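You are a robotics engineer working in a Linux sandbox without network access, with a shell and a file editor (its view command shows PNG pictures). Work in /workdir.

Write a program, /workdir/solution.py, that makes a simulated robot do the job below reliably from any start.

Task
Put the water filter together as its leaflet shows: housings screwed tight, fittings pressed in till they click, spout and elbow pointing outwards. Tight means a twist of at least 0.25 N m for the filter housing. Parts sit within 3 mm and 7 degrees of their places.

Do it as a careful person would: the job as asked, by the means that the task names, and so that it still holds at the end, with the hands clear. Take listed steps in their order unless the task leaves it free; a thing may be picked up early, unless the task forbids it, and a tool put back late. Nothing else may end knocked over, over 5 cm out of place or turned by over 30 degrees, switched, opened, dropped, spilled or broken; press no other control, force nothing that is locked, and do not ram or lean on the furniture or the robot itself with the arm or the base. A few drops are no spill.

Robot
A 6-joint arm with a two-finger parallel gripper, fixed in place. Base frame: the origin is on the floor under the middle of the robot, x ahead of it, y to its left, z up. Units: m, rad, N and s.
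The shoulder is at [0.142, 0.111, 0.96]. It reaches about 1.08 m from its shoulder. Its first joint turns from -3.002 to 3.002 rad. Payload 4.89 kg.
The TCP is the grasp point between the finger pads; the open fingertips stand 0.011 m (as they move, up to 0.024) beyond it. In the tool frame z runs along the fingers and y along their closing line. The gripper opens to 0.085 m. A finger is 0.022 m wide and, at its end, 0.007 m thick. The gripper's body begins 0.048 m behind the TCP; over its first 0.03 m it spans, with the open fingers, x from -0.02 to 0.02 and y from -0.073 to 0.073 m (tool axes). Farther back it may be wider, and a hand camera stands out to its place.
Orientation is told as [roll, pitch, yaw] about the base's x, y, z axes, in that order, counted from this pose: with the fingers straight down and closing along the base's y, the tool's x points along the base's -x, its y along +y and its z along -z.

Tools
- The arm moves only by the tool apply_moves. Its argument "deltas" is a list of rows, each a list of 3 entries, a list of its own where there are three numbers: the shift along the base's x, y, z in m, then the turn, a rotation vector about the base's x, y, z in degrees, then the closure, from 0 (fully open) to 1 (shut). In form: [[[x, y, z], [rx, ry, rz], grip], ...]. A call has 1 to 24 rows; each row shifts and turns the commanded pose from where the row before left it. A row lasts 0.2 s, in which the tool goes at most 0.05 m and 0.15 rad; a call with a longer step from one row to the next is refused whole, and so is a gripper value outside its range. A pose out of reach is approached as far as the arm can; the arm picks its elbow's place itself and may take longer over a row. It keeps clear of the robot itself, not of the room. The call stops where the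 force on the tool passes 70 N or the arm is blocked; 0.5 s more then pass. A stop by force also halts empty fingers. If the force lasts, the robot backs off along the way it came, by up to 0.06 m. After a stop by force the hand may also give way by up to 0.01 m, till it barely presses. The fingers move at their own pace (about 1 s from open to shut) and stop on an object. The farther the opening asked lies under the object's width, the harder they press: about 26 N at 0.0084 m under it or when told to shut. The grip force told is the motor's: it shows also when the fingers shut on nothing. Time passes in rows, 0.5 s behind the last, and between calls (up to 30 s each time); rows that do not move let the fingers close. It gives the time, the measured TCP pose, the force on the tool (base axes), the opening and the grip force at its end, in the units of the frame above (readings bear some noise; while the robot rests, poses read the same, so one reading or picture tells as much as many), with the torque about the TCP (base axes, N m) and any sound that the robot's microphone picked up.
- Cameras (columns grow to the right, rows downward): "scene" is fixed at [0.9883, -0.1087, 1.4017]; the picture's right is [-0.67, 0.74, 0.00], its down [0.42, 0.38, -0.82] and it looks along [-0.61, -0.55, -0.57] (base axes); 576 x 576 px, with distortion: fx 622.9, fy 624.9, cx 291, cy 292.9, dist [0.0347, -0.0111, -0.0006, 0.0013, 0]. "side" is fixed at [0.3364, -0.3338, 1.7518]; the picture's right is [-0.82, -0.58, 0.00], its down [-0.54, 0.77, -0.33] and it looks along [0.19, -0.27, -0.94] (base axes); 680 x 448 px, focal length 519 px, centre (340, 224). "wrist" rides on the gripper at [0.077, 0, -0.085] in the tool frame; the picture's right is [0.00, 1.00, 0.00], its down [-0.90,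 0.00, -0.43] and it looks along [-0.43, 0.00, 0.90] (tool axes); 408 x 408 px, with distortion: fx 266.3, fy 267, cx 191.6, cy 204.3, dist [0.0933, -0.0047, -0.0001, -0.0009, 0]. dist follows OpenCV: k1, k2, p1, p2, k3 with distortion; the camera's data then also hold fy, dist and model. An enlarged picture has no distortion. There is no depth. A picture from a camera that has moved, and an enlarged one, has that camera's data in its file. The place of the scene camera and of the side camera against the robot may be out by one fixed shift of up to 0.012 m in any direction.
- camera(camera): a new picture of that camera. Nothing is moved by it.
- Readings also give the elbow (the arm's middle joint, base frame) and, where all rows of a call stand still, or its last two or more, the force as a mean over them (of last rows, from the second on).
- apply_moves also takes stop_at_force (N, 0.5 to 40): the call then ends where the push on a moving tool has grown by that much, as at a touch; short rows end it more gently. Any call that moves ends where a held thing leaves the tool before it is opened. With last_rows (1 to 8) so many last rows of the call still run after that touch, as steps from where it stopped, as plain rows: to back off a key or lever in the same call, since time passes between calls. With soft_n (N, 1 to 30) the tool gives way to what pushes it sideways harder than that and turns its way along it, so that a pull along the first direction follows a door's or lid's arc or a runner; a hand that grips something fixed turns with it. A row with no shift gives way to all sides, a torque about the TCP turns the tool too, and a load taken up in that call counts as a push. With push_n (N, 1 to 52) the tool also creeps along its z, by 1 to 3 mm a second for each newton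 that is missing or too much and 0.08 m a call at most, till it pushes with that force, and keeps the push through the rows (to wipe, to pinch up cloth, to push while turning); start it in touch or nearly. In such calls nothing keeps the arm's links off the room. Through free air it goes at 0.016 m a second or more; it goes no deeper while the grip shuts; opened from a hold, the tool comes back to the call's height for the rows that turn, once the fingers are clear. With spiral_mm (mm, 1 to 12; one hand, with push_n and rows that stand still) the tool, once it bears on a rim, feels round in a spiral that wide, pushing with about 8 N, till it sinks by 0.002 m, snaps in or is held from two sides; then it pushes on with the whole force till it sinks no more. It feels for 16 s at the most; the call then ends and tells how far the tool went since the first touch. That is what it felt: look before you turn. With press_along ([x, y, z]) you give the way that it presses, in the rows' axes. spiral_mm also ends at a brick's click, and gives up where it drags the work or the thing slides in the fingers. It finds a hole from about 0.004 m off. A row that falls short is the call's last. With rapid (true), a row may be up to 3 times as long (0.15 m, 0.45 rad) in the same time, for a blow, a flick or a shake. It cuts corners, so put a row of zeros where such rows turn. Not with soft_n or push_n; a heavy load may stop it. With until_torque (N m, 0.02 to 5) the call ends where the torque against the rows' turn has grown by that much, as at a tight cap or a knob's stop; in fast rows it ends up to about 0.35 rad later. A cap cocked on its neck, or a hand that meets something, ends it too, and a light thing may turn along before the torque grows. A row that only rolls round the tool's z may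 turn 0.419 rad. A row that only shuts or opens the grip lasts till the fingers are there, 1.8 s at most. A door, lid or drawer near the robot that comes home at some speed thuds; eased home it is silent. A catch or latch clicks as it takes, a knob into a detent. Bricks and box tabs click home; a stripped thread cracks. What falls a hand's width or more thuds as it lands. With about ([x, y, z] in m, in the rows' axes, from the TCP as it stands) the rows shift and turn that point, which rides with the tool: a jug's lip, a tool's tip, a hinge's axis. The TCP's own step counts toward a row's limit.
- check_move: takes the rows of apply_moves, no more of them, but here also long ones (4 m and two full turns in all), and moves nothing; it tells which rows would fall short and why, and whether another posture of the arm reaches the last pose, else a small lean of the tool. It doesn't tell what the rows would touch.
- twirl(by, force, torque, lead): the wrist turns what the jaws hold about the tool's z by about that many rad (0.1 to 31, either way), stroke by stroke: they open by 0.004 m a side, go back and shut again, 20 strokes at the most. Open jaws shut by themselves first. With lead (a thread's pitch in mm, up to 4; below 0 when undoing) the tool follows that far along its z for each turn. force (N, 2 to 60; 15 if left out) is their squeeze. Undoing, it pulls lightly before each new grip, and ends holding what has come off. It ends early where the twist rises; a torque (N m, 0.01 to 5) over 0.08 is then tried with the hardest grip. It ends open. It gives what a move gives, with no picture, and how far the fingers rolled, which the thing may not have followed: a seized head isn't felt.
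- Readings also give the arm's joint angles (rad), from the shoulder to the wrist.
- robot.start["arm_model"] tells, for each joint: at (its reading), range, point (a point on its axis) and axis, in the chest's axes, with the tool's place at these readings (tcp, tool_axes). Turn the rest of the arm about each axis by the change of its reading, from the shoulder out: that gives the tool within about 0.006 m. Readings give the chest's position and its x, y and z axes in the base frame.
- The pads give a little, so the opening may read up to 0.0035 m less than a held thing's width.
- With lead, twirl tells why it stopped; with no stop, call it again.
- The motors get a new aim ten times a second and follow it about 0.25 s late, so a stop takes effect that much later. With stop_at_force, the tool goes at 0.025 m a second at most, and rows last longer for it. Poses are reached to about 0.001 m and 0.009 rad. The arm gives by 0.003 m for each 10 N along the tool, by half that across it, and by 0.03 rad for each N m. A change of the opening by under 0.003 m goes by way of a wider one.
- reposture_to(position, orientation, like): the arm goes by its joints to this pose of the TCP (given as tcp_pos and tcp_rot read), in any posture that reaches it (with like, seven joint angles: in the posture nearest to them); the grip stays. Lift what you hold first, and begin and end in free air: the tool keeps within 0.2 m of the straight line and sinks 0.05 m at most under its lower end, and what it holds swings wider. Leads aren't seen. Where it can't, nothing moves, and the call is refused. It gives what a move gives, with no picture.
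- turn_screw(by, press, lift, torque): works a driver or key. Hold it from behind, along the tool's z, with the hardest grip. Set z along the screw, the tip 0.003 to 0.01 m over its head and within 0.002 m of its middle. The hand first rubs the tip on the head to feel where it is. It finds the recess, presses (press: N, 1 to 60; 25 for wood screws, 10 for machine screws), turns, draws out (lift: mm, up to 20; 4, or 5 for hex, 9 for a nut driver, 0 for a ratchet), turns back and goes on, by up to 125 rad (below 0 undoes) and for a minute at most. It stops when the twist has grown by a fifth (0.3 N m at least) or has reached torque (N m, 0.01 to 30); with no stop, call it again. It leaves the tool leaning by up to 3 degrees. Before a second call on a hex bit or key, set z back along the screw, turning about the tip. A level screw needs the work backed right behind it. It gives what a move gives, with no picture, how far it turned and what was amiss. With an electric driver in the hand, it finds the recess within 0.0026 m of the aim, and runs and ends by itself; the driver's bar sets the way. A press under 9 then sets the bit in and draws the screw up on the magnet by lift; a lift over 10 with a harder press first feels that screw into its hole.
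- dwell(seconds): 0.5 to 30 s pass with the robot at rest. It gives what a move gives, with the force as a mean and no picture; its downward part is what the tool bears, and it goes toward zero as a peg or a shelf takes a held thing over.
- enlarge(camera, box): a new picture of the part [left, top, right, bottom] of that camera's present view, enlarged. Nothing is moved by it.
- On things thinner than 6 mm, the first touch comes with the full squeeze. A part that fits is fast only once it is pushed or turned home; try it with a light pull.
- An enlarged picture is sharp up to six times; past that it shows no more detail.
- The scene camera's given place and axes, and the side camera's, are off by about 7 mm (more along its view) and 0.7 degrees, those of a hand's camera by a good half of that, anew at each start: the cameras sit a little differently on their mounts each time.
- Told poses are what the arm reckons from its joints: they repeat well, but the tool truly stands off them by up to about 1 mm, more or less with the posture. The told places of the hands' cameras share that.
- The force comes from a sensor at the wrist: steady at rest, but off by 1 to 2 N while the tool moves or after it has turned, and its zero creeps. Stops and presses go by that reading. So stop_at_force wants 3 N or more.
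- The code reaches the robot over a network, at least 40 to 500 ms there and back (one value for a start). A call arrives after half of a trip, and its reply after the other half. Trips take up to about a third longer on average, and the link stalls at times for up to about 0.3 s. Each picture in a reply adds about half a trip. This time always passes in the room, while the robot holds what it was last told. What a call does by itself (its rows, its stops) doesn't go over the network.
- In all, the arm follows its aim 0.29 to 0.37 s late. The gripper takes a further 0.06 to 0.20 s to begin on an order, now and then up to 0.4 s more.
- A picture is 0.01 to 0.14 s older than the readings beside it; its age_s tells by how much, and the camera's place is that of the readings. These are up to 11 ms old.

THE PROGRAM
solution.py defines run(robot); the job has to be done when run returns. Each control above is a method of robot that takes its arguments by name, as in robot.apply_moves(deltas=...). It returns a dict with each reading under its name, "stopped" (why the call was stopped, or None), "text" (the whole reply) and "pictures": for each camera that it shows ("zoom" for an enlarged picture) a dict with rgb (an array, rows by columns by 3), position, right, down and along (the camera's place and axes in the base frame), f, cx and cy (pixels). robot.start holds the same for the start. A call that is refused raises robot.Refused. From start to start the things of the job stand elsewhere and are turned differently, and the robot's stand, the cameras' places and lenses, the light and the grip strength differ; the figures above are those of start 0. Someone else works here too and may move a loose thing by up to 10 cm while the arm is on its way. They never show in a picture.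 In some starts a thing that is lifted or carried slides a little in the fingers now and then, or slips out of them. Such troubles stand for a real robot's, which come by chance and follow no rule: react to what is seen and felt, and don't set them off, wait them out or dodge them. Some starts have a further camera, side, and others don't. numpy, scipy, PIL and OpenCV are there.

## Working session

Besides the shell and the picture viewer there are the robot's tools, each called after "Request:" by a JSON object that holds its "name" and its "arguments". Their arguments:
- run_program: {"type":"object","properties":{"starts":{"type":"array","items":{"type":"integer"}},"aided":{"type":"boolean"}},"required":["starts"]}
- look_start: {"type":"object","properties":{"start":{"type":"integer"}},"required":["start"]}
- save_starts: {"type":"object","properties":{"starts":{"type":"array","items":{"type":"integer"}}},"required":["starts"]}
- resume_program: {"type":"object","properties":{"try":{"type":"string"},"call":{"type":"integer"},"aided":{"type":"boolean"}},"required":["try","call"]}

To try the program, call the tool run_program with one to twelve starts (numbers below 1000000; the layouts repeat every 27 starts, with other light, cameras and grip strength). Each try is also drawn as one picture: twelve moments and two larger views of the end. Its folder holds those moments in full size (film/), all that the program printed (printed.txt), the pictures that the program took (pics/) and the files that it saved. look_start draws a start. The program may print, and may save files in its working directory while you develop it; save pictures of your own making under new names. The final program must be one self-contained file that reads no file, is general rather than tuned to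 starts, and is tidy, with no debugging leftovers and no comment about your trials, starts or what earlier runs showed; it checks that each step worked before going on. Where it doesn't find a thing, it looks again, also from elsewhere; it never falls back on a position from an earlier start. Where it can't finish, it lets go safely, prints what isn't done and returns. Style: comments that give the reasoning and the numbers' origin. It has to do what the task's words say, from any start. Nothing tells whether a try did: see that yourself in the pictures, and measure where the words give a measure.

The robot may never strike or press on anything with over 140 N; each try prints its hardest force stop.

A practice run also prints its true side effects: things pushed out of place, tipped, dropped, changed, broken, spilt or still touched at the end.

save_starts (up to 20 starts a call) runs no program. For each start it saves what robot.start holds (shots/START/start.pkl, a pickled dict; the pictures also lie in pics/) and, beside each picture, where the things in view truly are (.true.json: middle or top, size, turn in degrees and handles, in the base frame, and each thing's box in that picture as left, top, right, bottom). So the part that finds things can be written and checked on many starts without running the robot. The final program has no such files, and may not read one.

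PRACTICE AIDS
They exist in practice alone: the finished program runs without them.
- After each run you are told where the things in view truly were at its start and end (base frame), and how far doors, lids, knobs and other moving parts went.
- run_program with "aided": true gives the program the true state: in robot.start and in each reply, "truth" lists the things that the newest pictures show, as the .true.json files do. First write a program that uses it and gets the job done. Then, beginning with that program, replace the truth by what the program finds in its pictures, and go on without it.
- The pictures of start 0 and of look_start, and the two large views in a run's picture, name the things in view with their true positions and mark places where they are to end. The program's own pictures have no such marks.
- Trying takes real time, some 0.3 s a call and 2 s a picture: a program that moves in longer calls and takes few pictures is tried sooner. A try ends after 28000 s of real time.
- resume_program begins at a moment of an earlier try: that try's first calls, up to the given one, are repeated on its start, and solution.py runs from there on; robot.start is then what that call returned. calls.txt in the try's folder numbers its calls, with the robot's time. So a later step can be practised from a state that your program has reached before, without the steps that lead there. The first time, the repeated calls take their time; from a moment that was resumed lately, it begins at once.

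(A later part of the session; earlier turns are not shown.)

```bash
cd /workdir/dev; ls -la; wc -l p*.py; cat build.sh; cat p1_parts.py
```

```text
total 288
drwxr-xr-x 3 agent agent  4096 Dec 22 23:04 .
drwxr-xr-x 7 agent agent  4096 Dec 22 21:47 ..
drwxr-xr-x 2 agent agent  4096 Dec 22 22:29 __pycache__
-rw-r--r-- 1 agent agent   100 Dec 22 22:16 build.sh
-rw-r--r-- 1 agent agent   200 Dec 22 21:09 cal0.npy
-rw-r--r-- 1 agent agent  4658 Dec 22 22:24 cal010.pkl
-rw-r--r-- 1 agent agent  5898 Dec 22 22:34 fitshape.py
-rw-r--r-- 1 agent agent  5297 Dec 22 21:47 lib0.py
-rw-r--r-- 1 agent agent  1128 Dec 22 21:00 m1.py
-rw-r--r-- 1 agent agent  1575 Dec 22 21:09 m2.py
-rw-r--r-- 1 agent agent  2483 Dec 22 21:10 m3.py
-rw-r--r-- 1 agent agent   439 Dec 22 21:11 m4.py
-rw-r--r-- 1 agent agent  1867 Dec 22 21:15 m5.py
-rw-r--r-- 1 agent agent 71031 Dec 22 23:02 main.py
-rw-r--r-- 1 agent agent  2395 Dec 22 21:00 meas.py
-rw-r--r-- 1 agent agent 12930 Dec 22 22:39 p1_parts.py
-rw-r--r-- 1 agent agent 25102 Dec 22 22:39 p2_vision.py
-rw-r--r-- 1 agent agent 17412 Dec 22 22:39 p3_arm.py
-rw-r--r-- 1 agent agent 15587 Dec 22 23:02 p4_a_bench.py
-rw-r--r-- 1 agent agent   843 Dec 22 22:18 rec.py
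-rw-r--r-- 1 agent agent  3482 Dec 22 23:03 scene0.pkl
-rw-r--r-- 1 agent agent  3482 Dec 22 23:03 scene1.pkl
-rw-r--r-- 1 agent agent  3323 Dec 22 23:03 scene10.pkl
-rw-r--r-- 1 agent agent  3482 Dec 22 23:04 scene11.pkl
-rw-r--r-- 1 agent agent  3323 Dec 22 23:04 scene14.pkl
-rw-r--r-- 1 agent agent  3482 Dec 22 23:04 scene15.pkl
-rw-r--r-- 1 agent agent  3323 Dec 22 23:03 scene2.pkl
-rw-r--r-- 1 agent agent  2846 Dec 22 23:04 scene3.pkl
-rw-r--r-- 1 agent agent  2687 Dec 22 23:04 scene5.pkl
-rw-r--r-- 1 agent agent  3482 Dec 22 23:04 scene6.pkl
-rw-r--r-- 1 agent agent  3482 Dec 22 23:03 scene8.pkl
-rw-r--r-- 1 agent agent  3482 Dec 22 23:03 scene9.pkl
-rw-r--r-- 1 agent agent  1307 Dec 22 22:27 t_cand.py
-rw-r--r-- 1 agent agent  1715 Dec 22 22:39 t_search.py
-rw-r--r-- 1 agent agent  1018 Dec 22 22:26 t_seeds.py
-rw-r--r-- 1 agent agent  2693 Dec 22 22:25 tools.py
  291 p1_parts.py
  483 p2_vision.py
  348 p3_arm.py
  299 p4_a_bench.py
 1421 total
cd /workdir/dev; cat p1_parts.py p2_vision.py p3_arm.py p4_*.py p5_*.py > main.py 2>/dev/null; true
"""Assemble the water filter in the order of its leaflet.

The hand camera finds every part by fitting the part's outline to edges in the
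pictures, after calibrating itself on the filter base. Each part is then taken
with a grasp that is checked for reach and clearance, looked at in the fingers,
and set into its seat by feel. Parts that lie on their side or are in the way
are first stood up somewhere else; a part that gets lost is searched for again.

Poses are 4 x 4 matrices in metres. The parts' shapes are given in millimetres,
as measured from calibrated close-ups; a part's origin is the middle of its foot
and its z axis points up when it is mounted.
"""
import itertools
import math
from functools import cached_property, lru_cache

import cv2
import numpy as np
from numpy.linalg import inv, norm
from scipy.spatial import ConvexHull
from scipy.spatial.transform import Rotation

MM = 1e-3
DEG = math.pi / 180
UP = np.array([0.0, 0.0, 1.0])
TABLE = 0.74  # height of the bench top


class Trouble(Exception):
    """A step did not go as planned; the message says what was seen or felt."""


# --------------------------------------------------------------------------
# Geometry
# --------------------------------------------------------------------------

def frame(position=(0, 0, 0), yaw=0.0, pitch=0.0):
    """The pose at a position, pitched about y and then turned about z."""
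    cy, sy, cp, sp = math.cos(yaw), math.sin(yaw), math.cos(pitch), math.sin(pitch)
    return np.array([[cy * cp, -sy, cy * sp, position[0]],
                     [sy * cp, cy, sy * sp, position[1]],
                     [-sp, 0, cp, position[2]],
                     [0, 0, 0, 1.0]])


def twist(shift=(0, 0, 0), turn=(0, 0, 0), about=(0, 0, 0)):
    """The motion that turns by a rotation vector about a point, then shifts."""
    motion = np.eye(4)
    motion[:3, :3] = Rotation.from_rotvec(turn).as_matrix()
    motion[:3, 3] = np.add(shift, about) - motion[:3, :3] @ about
    return motion


def shifted(pose, shift):
    moved = pose.copy()
    moved[:3, 3] += shift
    return moved


def place(pose, points):
    return np.asarray(points) @ pose[:3, :3].T + pose[:3, 3]


def turn_between(first, second):
    return Rotation.from_matrix(second[:3, :3] @ first[:3, :3].T).as_rotvec()


def heading(vector):
    return math.atan2(vector[1], vector[0])


def tilt(pose):
    return math.acos(np.clip(pose[2, 2], -1, 1))


def wrap(angle):
    return (angle + math.pi) % (2 * math.pi) - math.pi


def unit(vectors):
    return vectors / np.maximum(norm(vectors, axis=-1, keepdims=True), 1e-12)


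def circle(radius, z, x=0.0, y=0.0, count=32):
    """Points on a level circle that is given in millimetres."""
    angle = np.arange(count) * 2 * math.pi / count
    return MM * np.column_stack([x + radius * np.cos(angle), y + radius * np.sin(angle),
                                 np.full(count, float(z))])


def lattice(xs, ys, zs):
    return MM * np.array(list(itertools.product(xs, ys, zs)), float)


# --------------------------------------------------------------------------
# Shapes
# --------------------------------------------------------------------------

class Solid:
    """A convex piece of a thing. `skin` holds points that show its paint."""

    def __init__(self, points, paint=None, skin=(), axis=None, bore=0.0):
        self.points, self.paint, self.axis, self.bore = points, paint, axis, bore
        self.skin = np.reshape(skin, (-1, 3))
        self.planes = np.unique(ConvexHull(points).equations.round(6), axis=0)
        self.centre = points.mean(axis=0)
        self.radius = norm(points - self.centre, axis=1).max()


def lathe(profile, paint, at=np.eye(4), ends=(0.7, 0.7), bore=0.0):
    """A turned solid from (radius, z) pairs. Its end faces show the paint at
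    the fractions `ends` of their radius, or not at all where that is 0."""
    skin = [circle((r0 + r1) / 2, z0 + (z1 - z0) * part, count=8)
            for (r0, z0), (r1, z1) in zip(profile, profile[1:]) if z1 - z0 > 4
            for part in (0.3, 0.7)]
    skin += [circle(r * part, z, count=8)
             for (r, z), part in zip((profile[0], profile[-1]), ends) if part]
    points = np.vstack([circle(r, z) for r, z in profile])
    return Solid(place(at, points), paint, place(at, np.reshape(skin, (-1, 3))),
                 at[:3, 2], bore * MM)


def pipe(corners, radius, paint):
    """A bent tube through (x, z) corners, as a chain of straight pieces."""
    pieces = []
    for (x0, z0), (x1, z1) in zip(corners, corners[1:]):
        at = frame((x0 * MM, 0, z0 * MM), pitch=math.atan2(x1 - x0, z1 - z0))
        length = math.hypot(x1 - x0, z1 - z0)
        pieces.append(lathe([(radius, 0), (radius, length)], paint, at, (0, 0)))
    return pieces


class Grip:
    """A stretch low..high of a part's axis that the pads can squeeze.

    For a part that is not round there, `azimuths` limits the closing direction
    (0: along the part's y) and `middle` is the x half-way between the pads."""

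    def __init__(self, width, low, high, azimuths=range(0, 360, 15), middle=0.0):
        self.width, self.low, self.high = width * MM, low * MM, high * MM
        self.middle, self.azimuths = middle * MM, azimuths


class Kind:
    """What one sort of thing looks like, how it can rest and how it is held.

    `marks` are loops that show as edges besides the outline, `dabs` are further
    (paint, points) pairs, `rests` are (pitch, roll) angles in degrees, and `stem`
    is the length of the part's plug."""

    def __init__(self, name, solids, marks=(), dabs=(), grips=(), rests=((0, 0),),
                 is_round=True, stem=0.0):
        self.name, self.solids, self.marks, self.grips = name, solids, marks, grips
        self.is_round, self.stem = is_round, stem * MM
        self.dabs = [(s.paint, s.skin) for s in solids if s.paint and len(s.skin)] + list(dabs)
        self.points = np.vstack([s.points for s in solids])
        self.centre = (self.points.min(axis=0) + self.points.max(axis=0)) / 2
        self.radius = norm(self.points - self.centre, axis=1).max()
        self.height = self.points[:, 2].max()
        self.rests = [self.resting(*angles) for angles in rests]

    def resting(self, pitch, roll):
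        """The pose so turned, touching z = 0, with its middle over the origin."""
        pose = frame(pitch=pitch * DEG) @ twist(turn=(roll * DEG, 0, 0))
        middle = place(pose, self.centre)
        return shifted(pose, (-middle[0], -middle[1], -place(pose, self.points)[:, 2].min()))

    @cached_property
    def balls(self):
        """Points all over the thing, as balls of no radius, for clearance checks."""
        points = np.vstack([points for solid in self.solids
                            for points in (solid.points[::3], solid.skin, solid.points[-1:])])
        return np.column_stack([points, np.zeros(len(points))])


class Thing:
    """One part and where it is believed to be; `pose` is None while it is lost."""

    def __init__(self, kind, pose=None):
        self.kind, self.pose = kind, pose
        self.was_at, self.mounted = None, False

    @property
    def centre(self):
        return place(self.pose, self.kind.centre)

    @property
    def heights(self):
        """The z of its lowest and its highest point."""
        z = place(self.pose, self.kind.points)[:, 2]
        return z.min(), z.max()


PLATE_TOP, NECK_TOP, SPIGOT_TOP, PORT_TOP = 28.0, 47.8, 62.0, 43.2
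RACK_TOP, BLOCK_TOP, CARTRIDGE_TOP = 21.0, 30.0, 98.0
NECKS = {'yellow': (-88, 27), 'black': (0, 27), 'green': (88, 27)}
PORTS = {'blue': (-110, -40), 'black': (-55, -40), 'red': (0, -40),
         'orange': (55, -40), 'steel': (110, -40)}
WIDE_HOLES, NARROW_HOLES = (-156, -104, -52), (0, 52, 104, 156)  # x along the rack
STEM, BUNG_STEM = 14.2, 9.0  # all fittings plug in with the same stem
STANDING, ON_SIDE, ON_HEAD = (0, 0), (90, 0), (180, 0)
ON_FLANKS = [(0, 90), (0, -90)]


def at_mm(x, y, z=0.0, yaw=0.0):
    return frame((x * MM, y * MM, z * MM), yaw)


def stem(paint):
    return lathe([(3.7, 0), (4.6, 1), (4.6, STEM)], paint, ends=(0, 0))


def plank(half_x, half_y, top):
    return Solid(lattice((-half_x, half_x), (-half_y, half_y), (0, top)), 'wood',
                 lattice((-0.8 * half_x, half_x / 6, 0.8 * half_x), (-0.7 * half_y, 0.7 * half_y), (top,)))


def top_edge(half_x, half_y, top):
    return lattice((-half_x, half_x), (-half_y, half_y), (top,))[[0, 1, 3, 2]]


def make_base():
    solids = [Solid(lattice((-135, 135), (-68, 68), (0, PLATE_TOP - 0.5)), 'white',
                    lattice((-125, -44, 44, 125), (0, 55), (PLATE_TOP,)))]
    marks, dabs = [], []
    for paint, (x, y) in NECKS.items():
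        solids.append(lathe([(23.2, PLATE_TOP), (23.2, 46), (21.5, NECK_TOP - 0.3)],
                            None, at_mm(x, y)))
        solids.append(lathe([(6, NECK_TOP), (6, 60), (4, SPIGOT_TOP)], None, at_mm(x, y)))
        marks.append(circle(18.25, NECK_TOP - 0.3, x, y))
        dabs.append((paint, circle(13, NECK_TOP, x, y, 8)))
    for paint, (x, y) in PORTS.items():
        solids.append(lathe([(10.25, PLATE_TOP), (10.25, PORT_TOP)], paint, at_mm(x, y), (0, 0.8)))
    return Kind('filter base', solids, marks, dabs)


def make_cartridge(name, paint):
    body = lathe([(19, 0), (19, CARTRIDGE_TOP)], paint)
    marks = [circle(19, 9), circle(19, 89), circle(6.5, CARTRIDGE_TOP)]
    return Kind(name, [body], marks, grips=[Grip(38, 68, 96)], rests=[STANDING, ON_SIDE])


BASE = make_base()
RACK = Kind('rack', [plank(175, 22, RACK_TOP)],
            [top_edge(175, 22, RACK_TOP)] + [circle(6.5, RACK_TOP, x) for x in WIDE_HOLES]
            + [circle(5.2, RACK_TOP, x) for x in NARROW_HOLES])
BLOCK = Kind('spout block', [plank(37.5, 30, BLOCK_TOP)], [top_edge(37.5, 30, BLOCK_TOP)],
             is_round=False)
# The next job's board of upright rods stands close beside the mat.
RODS = Kind('board of rods',
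            [plank(55, 84, 22)] + [lathe([(6, 22), (6, top)], paint, at_mm(x, y), (0, 0))
                                   for x in (-30, 30) for y, top, paint in
                                   ((-60, 134, 'green'), (0, 134, 'green'), (60, 174, None))],
            [top_edge(55, 84, 22)], is_round=False)
CARTRIDGES = {'yellow': make_cartridge('sediment cartridge', 'yellow'),
              'black': make_cartridge('carbon cartridge', 'black'),
              'green': make_cartridge('mineral cartridge', 'green')}
SEAL = Kind('seal', [lathe([(27.3, 0), (27.3, 5.5)], 'red', ends=(0.93, 0.93), bore=23.4)],
            [circle(23.4, 5.5)], grips=[Grip(54.5, 0, 6)])
BUNG = Kind('bung', [lathe([(5.1, 0), (6, 1), (6, BUNG_STEM)], 'sky'),
                     lathe([(10, BUNG_STEM), (11, 10), (11, 18), (10, 19)], 'sky', ends=(0.8, 0.7))],
            grips=[Grip(21.8, 10, 18)], rests=[STANDING, (62, 0), ON_HEAD], stem=BUNG_STEM)
HOUSING = Kind('housing', [lathe([(27.5, 0), (27.5, 12.5)], None),
                           lathe([(27.8, 12.5), (27.8, 121.3)], 'glass', ends=(0, 0)),
                           lathe([(28.6, 121.3), (28.6, 133.8), (25.5, 137)], 'white', ends=(0, 0.7))],
               [circle(27.5, 12.5), circle(28.6, 121.3), circle(25.5, 137)],
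               grips=[Grip(56.3, 116, 134)], rests=[STANDING, ON_SIDE])
METER = Kind('pressure meter',
             [stem(None), lathe([(8, STEM), (8, 20.5)], None),
              lathe([(12, 20.5), (16.5, 24.7), (16.5, 38), (14.7, 39)], 'black', ends=(0, 0))],
             [circle(14.7, 39)], [('white', circle(8, 39.1, count=8))],
             [Grip(33, 24.7, 38)], [STANDING, ON_SIDE, (62, 0), ON_HEAD], stem=STEM)
STOPPER = Kind('flush stopper',
               [stem('red'), lathe([(8, STEM), (9.3, 16.3), (9.3, 30.5), (8, 32)], 'red')],
               grips=[Grip(18.4, 16.3, 30.5)], rests=[STANDING, ON_SIDE, ON_HEAD], stem=STEM)
VALVE = Kind('valve',
             [stem('orange'), lathe([(11.8, STEM), (13.8, 16), (13.8, 31.7), (11.7, 34)], 'orange')],
             grips=[Grip(27, 16, 31.7)], rests=[STANDING, ON_SIDE, ON_HEAD], stem=STEM)
# The elbow's arm and the spout's bow point along their +x.
ARM_AXIS = frame((0, 0, 30.3 * MM), pitch=90 * DEG)
ELBOW = Kind('inlet elbow',
             [stem('blue'), lathe([(9.45, STEM), (9.45, 37.4), (6.3, 40.6)], 'blue'),
              lathe([(8, 5), (8, 25.8)], 'blue', ARM_AXIS, (0, 0)),
              lathe([(6.6, 25.8), (6.6, 29)], None, ARM_AXIS)],
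             grips=[Grip(19, 16, 37, (0, 180)), Grip(37.5, 24, 36.5, (90, 270), 9.3)],
             rests=[STANDING, ON_HEAD] + ON_FLANKS, is_round=False, stem=STEM)
BOW = [(0, 47), (0, 156.5), (9.5, 172), (23, 180.5), (51, 180.5), (65, 174), (71.5, 160.5), (70.5, 139)]
SPOUT = Kind('spout', [stem(None), lathe([(10, STEM), (10, 45), (8, 47)], 'steel', ends=(0, 0))]
             + pipe(BOW, 6, 'steel'),
             grips=[Grip(12, 134, 158), Grip(12, 95, 120)],
             rests=[STANDING] + ON_FLANKS, is_round=False, stem=STEM)
```

```bash
cd /workdir/dev; cat p2_vision.py
```

```text
# --------------------------------------------------------------------------
# Vision
# --------------------------------------------------------------------------

# Hue range in degrees and saturation range of each paint under white light.
PAINTS = {'red': (-18, 11, 0.45, 1), 'orange': (11, 36, 0.52, 1), 'yellow': (37, 66, 0.45, 1),
          'green': (85, 170, 0.25, 1), 'sky': (190, 217, 0.42, 1), 'blue': (214, 245, 0.45, 1),
          'wood': (15, 50, 0.15, 0.7), 'glass': (150, 240, 0.04, 0.55)}


def step(value, edge, width):
    """A soft comparison: 0 well under the edge, 1 well over it."""
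    return np.clip(0.5 + (value - edge) / width, 0, 1)


def sample(image, pixels):
    """Bilinear values at pixels of shape (n, m, 2); 0 outside the picture."""
    return cv2.remap(image, pixels.astype(np.float32), None, cv2.INTER_LINEAR)


def colour_slopes(rgb):
    """Squared colour gradient as (cos, sin) of its doubled direction, so that an
    edge counts whichever side is brighter. Logarithms make an edge as strong in
    the hand's shadow as in the light."""
    log = np.log(rgb.astype(np.float32) + 15)
    colour = np.dstack([0.8 * log.mean(axis=2), log[..., 0] - log[..., 1], log[..., 2] - log[..., 1]])
    gx, gy = cv2.Sobel(colour, -1, 1, 0) / 8, cv2.Sobel(colour, -1, 0, 1) / 8
    return np.dstack([(gx * gx - gy * gy).sum(axis=2), 2 * (gx * gy).sum(axis=2)])


class View:
    """An undistorted picture with its camera. `mount` corrects the told camera
    pose, `gains` undo the colour cast and `hand` lists solids that block the view."""

    def __init__(self, picture, mount=np.eye(4), gains=(1, 1, 1), hand=()):
        left, _, right = np.linalg.svd(np.column_stack(
            [picture['right'], picture['down'], picture['along']]))
        self.told = frame(picture['position'])
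        self.told[:3, :3] = left @ right
        self.rgb, self.f = picture['rgb'], picture['f']
        self.middle = np.array([picture['cx'], picture['cy']])
        if 'dist' in picture:
            lens = np.array([[self.f, 0, picture['cx']], [0, picture['fy'], picture['cy']], [0, 0, 1]])
            plain = lens.copy()
            plain[1, 1] = self.f
            self.rgb = cv2.undistort(self.rgb, lens, np.asarray(picture['dist'], float), None, plain)
        self.size = np.array(self.rgb.shape[1::-1])
        self.hand = list(hand)
        self.correct(mount, gains)

    def correct(self, mount, gains):
        self.pose = self.told @ mount
        self.eye, self.axes = self.pose[:3, 3], self.pose[:3, :3]
        self.gains, self.masks = np.asarray(gains, np.float32), {}

    def project(self, points):
        local = (points - self.eye) @ self.axes
        return self.middle + self.f * local[..., :2] / np.maximum(local[..., 2:], 1e-3)

    def inside(self, pixels, margin=4):
        return np.all((pixels > margin) & (pixels < self.size - 1 - margin), axis=-1)

    def on_level(self, pixels, z):
        """Where the rays of pixels meet the height z."""
        plane = (np.asarray(pixels) - self.middle) / self.f
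        rays = np.concatenate([plane, np.ones(plane.shape[:-1] + (1,))], -1) @ self.axes.T
        return self.eye + rays * (z - self.eye[2]) / np.minimum(rays[..., 2:], -1e-3)

    def scale(self, point):
        """Pixels per metre at a point."""
        return self.f / max((point - self.eye) @ self.axes[:, 2], 1e-3)

    def paint(self, name):
        """How well each pixel agrees with a paint, from 0 to 1."""
        if 'hsv' not in self.masks:
            smooth = cv2.GaussianBlur(self.rgb.astype(np.float32), (0, 0), 0.9)
            self.masks['hsv'] = cv2.cvtColor((smooth + 3) * self.gains, cv2.COLOR_RGB2HSV)
        if name not in self.masks:
            hue, saturation, value = cv2.split(self.masks['hsv'])
            level = value / np.median(value)  # the exposure differs from picture to picture
            if name == 'black':
                mask = step(-level, -0.75, 0.4) * step(-saturation, -0.45, 0.2)
            elif name == 'white':
                mask = step(level, 0.5, 0.3) * step(-saturation, -0.2, 0.12)
            elif name == 'steel':
                mask = step(-saturation, -0.35, 0.2)
            else:
                first, last, pale, deep = PAINTS[name]
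                away = np.abs((hue - (first + last) / 2 + 180) % 360 - 180)
                mask = (step(-away, (first - last) / 2, 6) * step(saturation, pale, pale / 3)
                        * step(-saturation, -deep - 0.05, 0.1))
            self.masks[name] = mask.astype(np.float32)
        return self.masks[name]

    @cached_property
    def free(self):
        """1 where the hand does not block the picture."""
        mask = np.zeros(self.rgb.shape[:2], np.float32)
        mask[3:-3, 3:-3] = 1
        for solid, pose in self.hand:
            hull = cv2.convexHull(self.project(place(pose, solid.points)).astype(np.int32))
            cv2.fillConvexPoly(mask, hull, 0)
        return mask

    @cached_property
    def slopes(self):
        return colour_slopes(cv2.GaussianBlur(self.rgb.astype(np.float32), (0, 0), 0.7))

    @cached_property
    def grain(self):
        """The gradient that an edge must exceed to stand out from the noise."""
        return max(0.025, 2.5 * math.sqrt(np.median(norm(self.slopes, axis=2))))

    @cached_property
    def lines(self):
        """Edge directions with all clear edges equally strong, spread a little."""
        even = self.slopes / (norm(self.slopes, axis=2, keepdims=True) + self.grain ** 2)
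        return cv2.GaussianBlur(even.astype(np.float32), (0, 0), 1.0)

    def edges(self, pixels, normals, reach):
        """Offset along the normals to the likeliest edge, and its weight in 0..1."""
        offsets = np.arange(-reach - 1, reach + 1.1, 0.5)
        slopes = sample(self.slopes, pixels[:, None] + offsets[None, :, None] * normals[:, None])
        along = np.sqrt(np.maximum(0, np.einsum('ijk,ik->ij', slopes, doubled(normals))))
        peak = along[:, 2:-2] * (along[:, 2:-2] >= np.maximum(along[:, 1:-3], along[:, 3:-1]))
        best = 2 + np.argmax(peak * np.exp(-(offsets[2:-2] / reach) ** 2), axis=1)
        rows = np.arange(len(pixels))
        before, top, after = along[rows, best - 2], along[rows, best], along[rows, best + 2]
        fine = np.clip(0.5 * (after - before) / np.maximum(2 * top - before - after, 1e-9), -0.5, 0.5)
        strength = peak[rows, best - 2] ** 2
        return offsets[best] + fine, strength / (strength + self.grain ** 2)


def doubled(normals):
    return np.column_stack([normals[:, 0] ** 2 - normals[:, 1] ** 2,
                            2 * normals[:, 0] * normals[:, 1]])


def posed(things):
    return [(solid, thing.pose) for thing in things if thing.pose is not None
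            for solid in thing.kind.solids]


def hidden(eye, points, solids, beyond=0.0):
    """Which points lie behind one of the (solid, pose) pairs, seen from the eye.
    Solids are shrunk by 0.4 mm so that they do not hide their own surface. With
    `beyond`, a solid up to that far behind a point counts as well."""
    length = norm(points - eye, axis=1)
    rays = (points - eye) / length[:, None]
    covered = np.zeros(len(points), bool)
    for solid, pose in solids:
        to_centre = place(pose, solid.centre) - eye
        near = to_centre @ to_centre - (rays @ to_centre) ** 2 < solid.radius ** 2
        near &= ~covered
        if solid.bore or not near.any():
            continue
        normals = solid.planes[:, :3] @ pose[:3, :3].T
        outside = normals @ (eye - pose[:3, 3]) + solid.planes[:, 3] + 0.4 * MM
        rate = rays[near] @ normals.T
        cross = -outside / np.where(np.abs(rate) < 1e-9, 1e-9, rate)
        enter = np.where(rate < 0, cross, 0).max(axis=1)
        leave = np.where(rate >= 0, cross, np.inf).min(axis=1)
        covered[near] = (enter < leave) & (enter < length[near] + beyond)
    return covered


def outline(view, kind, pose, others=()):
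    """The visible points of a thing's outline and marks, with their normals in
    the picture, and the share of them that is neither covered nor out of frame."""
    loops = []
    for solid in kind.solids:
        points = place(pose, solid.points)
        loops.append(points[cv2.convexHull(view.project(points).astype(np.float32),
                                           returnPoints=False).ravel()])
    loops += [place(pose, mark) for mark in kind.marks]
    spacing = max(2.0, view.scale(place(pose, kind.centre)) * min(kind.radius, 0.06) / 20)
    found, normals, is_mark = [], [], []
    for index, loop in enumerate(loops):
        loop = np.vstack([loop, loop[:1]])
        sides = np.diff(view.project(loop), axis=0)
        lengths = np.maximum(norm(sides, axis=1), 1e-9)
        ends = np.cumsum(lengths)
        spots = np.arange(spacing / 2, ends[-1], max(spacing, ends[-1] / 200))
        side = np.searchsorted(ends, spots)
        part = ((ends[side] - spots) / lengths[side])[:, None]
        found.append(loop[side] * part + loop[side + 1] * (1 - part))
        normals.append(sides[side, ::-1] * (1, -1) / lengths[side, None])
        is_mark.append(np.full(len(spots), index >= len(kind.solids)))
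    points, normals, is_mark = np.vstack(found), np.vstack(normals), np.concatenate(is_mark)
    # Where two solids of a small part overlap, their paint leaves no edge.
    own = [(solid, pose) for solid in kind.solids]
    keep = ~hidden(view.eye, points, own)
    if kind is not BASE:
        rim = keep & ~is_mark
        keep[rim] = ~hidden(view.eye, points[rim], own, beyond=0.05)
    points, normals = points[keep], normals[keep]
    seen = view.inside(view.project(points))
    seen[seen] = ~hidden(view.eye, points[seen], view.hand + list(others))
    return points[seen], normals[seen], seen.mean() if len(seen) else 0.0


def paint_match(view, kind, pose, others=()):
    """The mean agreement of the thing's visible skin with its paints."""
    solids = [(solid, pose) for solid in kind.solids] + view.hand + list(others)
    points = place(pose, np.vstack([skin for _, skin in kind.dabs]))
    pixels = view.project(points)
    seen = view.inside(pixels) & ~hidden(view.eye, points, solids)
    paints = np.concatenate([[paint] * len(skin) for paint, skin in kind.dabs])
    shares = [sample(view.paint(paint), pixels[seen & (paints == paint)][None]).mean()
              for paint in sorted(set(paints[seen]))]
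    return np.mean(shares) if shares else 0.5


def match(view, kind, pose, others=()):
    """How well a thing at that pose explains a view (0..1), and how much of it shows."""
    points, normals, share = outline(view, kind, pose, others)
    if len(points) < 10:
        return 0.0, 0.0
    offset, weight = view.edges(view.project(points), normals, 2.5)
    slack = 1.0 + 0.3 * MM * view.scale(points.mean(axis=0))
    edges = np.mean(weight * np.exp(-(offset / slack) ** 2))
    return edges * min(1.0, 0.15 + 1.2 * paint_match(view, kind, pose, others)), share


def support(views, kind, pose, others=()):
    """The match over several views, each weighted by how much it shows; 0 if
    all together show too little. Also returns that sum of shares."""
    scores, shares = np.array([match(view, kind, pose, others) for view in views]).T
    weights = shares ** 2
    return (scores @ weights / weights.sum() if shares.sum() > 0.15 else 0.0), shares.sum()


def edge_equations(view, kind, pose, others, reach):
    """For each outline point: where it is, how its offset in the picture grows
    with a shift in space, that offset to the nearest edge, and a weight."""
    points, normals, _ = outline(view, kind, pose, others)
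    if len(points) < 10:
        return np.zeros((0, 3)), np.zeros((0, 3)), np.zeros(0), np.zeros(0)
    pixels = view.project(points)
    offset, weight = view.edges(pixels, normals, reach)
    depth = (points - view.eye) @ view.axes[:, 2]
    lean = -np.sum(normals * (pixels - view.middle), axis=1) / view.f
    gradient = np.column_stack([normals, lean]) @ view.axes.T * (view.f / depth)[:, None]
    # Neighbouring points err alike: a view counts as 40 points of 0.7 px at most.
    return points, gradient, offset, weight * min(1.0, 40 / len(points)) / 0.7 ** 2


def solve(rows, offsets, weights, sigma, so_far, reach):
    """Robust least squares with a prior of the given sigma about the start."""
    prior = np.diag(1 / np.square(sigma))
    change = np.zeros(len(sigma))
    for limit in (reach, reach / 2, reach / 3, reach / 3):
        scaled = rows.T * (weights / (1 + ((offsets - rows @ change) / max(limit, 0.7)) ** 2) ** 2)
        change = np.linalg.solve(scaled @ rows + prior, scaled @ offsets - prior @ so_far)
    return change


# Freedom of a fit: standard deviations of shifts along and turns about x, y, z.
FIXED = 1e-6
ON_FLAT = (10 * MM, 10 * MM, FIXED, FIXED, FIXED, 20 * DEG)
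PROPPED = (10 * MM, 10 * MM, 3 * MM, 10 * DEG, 10 * DEG, 20 * DEG)
LEANING = (3 * MM, 3 * MM, 0.5 * MM, 2 * DEG, 2 * DEG, 20 * DEG)
FREE = (10 * MM, 10 * MM, 10 * MM, 20 * DEG, 20 * DEG, 20 * DEG)


def refine(views, kind, pose, sigma, others=(), reaches=(4, 3, 2), axes=np.eye(3), pivot=None):
    """Move a pose until its outline lies on the views' edges. `sigma` holds along
    `axes`, and turns are about the point `pivot` of the thing."""
    so_far = np.zeros(6)
    for reach in reaches:
        about = place(pose, kind.centre if pivot is None else pivot)
        parts = [edge_equations(view, kind, pose, others, reach) for view in views]
        points, gradient, offsets, weights = (np.concatenate(part) for part in zip(*parts))
        rows = np.hstack([gradient @ axes, np.cross(points - about, gradient) @ axes])
        change = solve(rows, offsets, weights, sigma, so_far, reach)
        so_far += change
        pose = twist(axes @ change[:3], axes @ change[3:], about) @ pose
    return pose


def slide(view, kind, pose, span, others=(), level=True):
    """Try the outline at all shifts up to `span` in the picture. Returns the best
    score and the pose moved there, on its level or else square to the view."""
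    points, normals, share = outline(view, kind, pose, others)
    if len(points) < 10 or share < 0.2:
        return 0.0, pose
    every = max(1, len(points) // 90)
    pixels, direction = view.project(points[::every]), doubled(normals[::every])
    centre = place(pose, kind.centre)
    far = int(min(60, span * view.scale(centre))) + 1
    lines = cv2.copyMakeBorder(view.lines, far, far, far, far, cv2.BORDER_CONSTANT)
    scores = sum(lines[y:y + 2 * far + 1, x:x + 2 * far + 1] @ way.astype(np.float32)
                 for (x, y), way in zip(pixels.round().astype(int), direction)) / len(pixels)
    row, column = np.unravel_index(np.argmax(scores), scores.shape)
    shift = np.array([column - far, row - far])
    if level:
        move = view.on_level(view.project(centre) + shift, centre[2]) - centre
    else:
        move = view.axes[:, :2] @ shift / view.scale(centre)
    return scores[row, column], shifted(pose, move)


def calibrate(views, base, others=()):
    """Fit the hand camera's error on its mount together with the base's pose.
    Views at several turns of the wrist tell the two apart. The priors are the
    task's figures for the hand camera: about 4 mm, more along its view, and
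    0.4 degrees."""
    sigma = (4 * MM, 4 * MM, 8 * MM) + (0.5 * DEG,) * 3 + (20 * MM, 20 * MM, 5 * DEG)
    mount, so_far, sightings = np.eye(4), np.zeros(9), []
    # Each view first finds the base by itself, since they may disagree by 1 cm.
    for view in views:
        seen_at = refine([view], BASE, slide(view, BASE, base, 15 * MM, others)[1], FREE, others,
                         (6, 4, 3, 2))
        score, share = match(view, BASE, seen_at, others)
        if score > 0.4 and share > 0.4:
            sightings.append((view, inv(view.pose) @ seen_at))
    if len(sightings) < 3:
        raise Trouble('saw too little of the base to calibrate the camera')
    for number, reach in enumerate((8, 8, 3, 2, 2)):
        rows, offsets, weights = [], [], []
        for view, from_camera in sightings:
            view.correct(mount, view.gains)
            seen_at = view.pose @ from_camera if number < 2 else base
            points, gradient, offset, weight = edge_equations(view, BASE, seen_at, others, min(reach, 3))
            wanted = place(base @ inv(seen_at), points)
            offsets.append(offset + np.sum(gradient * (points - wanted), axis=1))
            weights.append(weight)
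            rows.append(np.hstack([-gradient @ view.axes,
                                   -np.cross(points - view.eye, gradient) @ view.axes,
                                   gradient[:, :2], np.cross(points - base[:3, 3], gradient)[:, 2:]]))
        change = solve(np.vstack(rows), np.concatenate(offsets), np.concatenate(weights),
                       sigma, so_far, reach)
        so_far += change
        mount = mount @ twist(change[:3], change[3:6])
        base = twist((*change[6:8], 0), (0, 0, change[8]), base[:3, 3]) @ base
    return mount, base


def white_gains(views, base):
    """Colour gains that make the base's plate grey, from its unclipped pixels."""
    spots = place(base, lattice(range(-125, 126, 10), (-12, -4, 56, 62), (PLATE_TOP,)))
    colours = np.vstack([sample(view.rgb, view.project(spots)[None])[0] for view in views]) * 1.0
    colours = colours[(colours.max(axis=1) < 245) & (colours.min(axis=1) > 60)]
    if len(colours) < 20:
        return np.ones(3)
    return 1 / np.median(colours / colours.mean(axis=1, keepdims=True), axis=0)


def blobs(view, mask, z, least, most):
    """Middles, at the height z, of a mask's patches with an area in least..most."""
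    _, _, stats, middles = cv2.connectedComponentsWithStats((mask > 0.5).astype(np.uint8))
    spots = view.on_level(middles[1:], z)
    return [spot for spot, area in zip(spots, stats[1:, cv2.CC_STAT_AREA])
            if area > 8 and least < area / view.scale(spot) ** 2 < most]


def find_base(view):
    """The base's pose from its yellow and green discs, or None. The discs cover
    about 9 cm2 each, less when seen aslant, and stand 176 mm apart."""
    level = TABLE + NECK_TOP * MM
    best, found = 0.3, None
    for yellow, green in itertools.product(blobs(view, view.paint('yellow'), level, 1.5e-4, 16e-4),
                                           blobs(view, view.paint('green'), level, 1.5e-4, 16e-4)):
        if abs(norm(green - yellow) - 176 * MM) < 18 * MM:
            pose = frame((yellow + green) / 2, heading(green - yellow)) @ at_mm(0, -27, -NECK_TOP)
            pose = refine([view], BASE, slide(view, BASE, pose, 8 * MM)[1], ON_FLAT)
            score = match(view, BASE, refine([view], BASE, pose, FREE))[0]
            if score > best:
                best, found = score, pose
    return found


@lru_cache(maxsize=None)
def stencil(kind, rest):
    """A resting thing from above: the height at which most of its edges lie, the
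    points and normals of those edges, and (paint, points) pairs."""
    above = View({'rgb': np.zeros((1200, 1200, 3), np.uint8), 'f': 4000, 'cx': 600, 'cy': 600,
                  'position': 1.5 * UP, 'right': (1, 0, 0), 'down': (0, -1, 0), 'along': -UP})
    pose = kind.rests[rest]
    points, normals, _ = outline(above, kind, pose)
    height = np.quantile(points[:, 2], 0.6, method='nearest')
    level = np.abs(points[:, 2] - height) < 10 * MM
    dabs = {}
    for paint, skin in kind.dabs:
        skin = place(pose, skin)
        shows = ~hidden(above.eye, skin, posed([Thing(kind, pose)])) & (skin[:, 2] > height - 10 * MM)
        dabs.setdefault(paint, []).extend(skin[shows])
    return (height, points[level], normals[level] * (1, -1),
            [(paint, np.array(skin)) for paint, skin in dabs.items() if skin])


class Plan:
    """Several views merged into one from straight above, for a first search.
    Only what lies at the height asked for agrees between the views."""

    def __init__(self, views, pose, half_x, half_y, cell=2 * MM):
        self.views, self.pose, self.cell = views, pose, cell
        x, y = np.meshgrid(np.arange(-half_x, half_x, cell), np.arange(-half_y, half_y, cell))
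        self.spots = place(pose, np.dstack([x, y, np.zeros_like(x)]))

    def layers(self, height):
        """For each view, where the cells at that height appear and how much each
        counts: not at all behind the fingers, and less when seen aslant."""
        points = self.spots + height * UP
        for view in self.views:
            pixels = view.project(points).astype(np.float32)
            steep = unit(view.eye - points)[..., 2].astype(np.float32)
            yield view, pixels, sample(view.free, pixels) * steep ** 8

    def merge(self, height, paints):
        """Edge directions (as in View.lines) and paint agreements at a height."""
        lines, agreements, weights = 0.0, 0.0, 1e-3
        for view, pixels, weight in self.layers(height):
            shrink = max(0.5, 0.4 * self.cell * view.scale(self.pose[:3, 3]))
            slopes = colour_slopes(sample(cv2.GaussianBlur(view.rgb, (0, 0), shrink), pixels))
            even = slopes / (norm(slopes, axis=2, keepdims=True) + view.grain ** 2)
            lines = lines + weight[..., None] * even
            agreements = agreements + weight * np.array([sample(view.paint(paint), pixels) for paint in paints])
            weights = weights + weight
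        return cv2.GaussianBlur(lines / weights[..., None], (0, 0), 0.6), agreements / weights

    def correlate(self, field, points, values):
        """For each cell, the mean of `values` times the field at `points` about it."""
        cells = np.round(points[:, :2] / self.cell).astype(int)
        reach = np.abs(cells).max()
        kernel = np.zeros((2 * reach + 1,) * 2, np.float32)
        np.add.at(kernel, (cells[:, 1] + reach, cells[:, 0] + reach), values / len(points))
        return cv2.filter2D(np.ascontiguousarray(field, np.float32), -1, kernel, borderType=cv2.BORDER_CONSTANT)

    def seeds(self, kind, rest, count):
        """The likeliest poses of a thing in one of its rests."""
        height, points, normals, dabs = stencil(kind, rest)
        lines, agreements = self.merge(height, [paint for paint, _ in dabs])
        upright = kind.is_round and abs(kind.rests[rest][2, 2]) > 0.99
        steps = 1 if upright else int(np.clip(kind.radius / (1.5 * MM), 18, 48))
        best, yaws = np.zeros(lines.shape[:2], np.float32), np.zeros(lines.shape[:2])
        for yaw in np.arange(steps) * 2 * math.pi / steps:
            turn = frame(yaw=yaw)
            ways = doubled(normals @ turn[:2, :2].T)
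            edges = sum(self.correlate(lines[..., k], place(turn, points), ways[:, k]) for k in (0, 1))
            paint = np.mean([self.correlate(agreement, place(turn, skin), 1.0)
                             for agreement, (_, skin) in zip(agreements, dabs)], axis=0)
            scores = (np.maximum(edges, 0) + 0.1) * (paint + 0.1)
            yaws[scores > best] = yaw
            best = np.maximum(best, scores)
        found, least = [], max(0.06, 0.25 * best.max())
        while len(found) < count and best.max() > least:
            row, column = np.unravel_index(np.argmax(best), best.shape)
            yaw = heading(self.pose[:3, 0]) + yaws[row, column]
            found.append(frame(self.spots[row, column], yaw) @ kind.rests[rest])
            cv2.circle(best, (int(column), int(row)), int(0.6 * kind.radius / self.cell), 0, -1)
        return found


def find_rack(views, base):
    """The rack's pose, with +y towards the base, or None. It is found by its row
    of dark holes, 52 mm apart, since its wood is much like the bench's."""
    pitch, best, found = 52 * MM, 0.4, None
    for view in views:
        grey = cv2.GaussianBlur(view.rgb.mean(axis=2).astype(np.float32), (0, 0), 0.9)
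        pits = grey < 0.75 * cv2.morphologyEx(grey, cv2.MORPH_CLOSE, np.ones((13, 13)))
        spots = np.reshape(blobs(view, pits, TABLE + RACK_TOP * MM, 0.3e-4, 2.5e-4), (-1, 3))
        rows = {}
        for first, second in itertools.combinations(spots, 2):
            if abs(norm(second - first) - pitch) < 3 * MM:
                x, y, _ = place(inv(frame(first, heading(second - first))), spots).T
                count = np.round(x / pitch)
                in_row = (np.hypot(x - count * pitch, y) < 4 * MM) & (np.abs(count) < 7)
                if in_row.sum() >= 4:
                    rows[tuple(np.flatnonzero(in_row))] = spots[in_row][np.argsort(x[in_row])]
        for row in sorted(rows.values(), key=len)[-4:]:
            along = frame(row[0] - RACK_TOP * MM * UP, heading(row[-1] - row[0]))
            for missing in range(7 - round(norm(row[-1] - row[0]) / pitch)):
                pose = along @ at_mm(156 - 52 * missing, 0)
                if place(inv(pose), base[:3, 3])[1] < 0:
                    pose = pose @ frame(yaw=math.pi)
                pose = refine([view], RACK, pose, ON_FLAT)
                score = match(view, RACK, pose)[0]
                if score > best:
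                    best, found = score, pose
    return found
```

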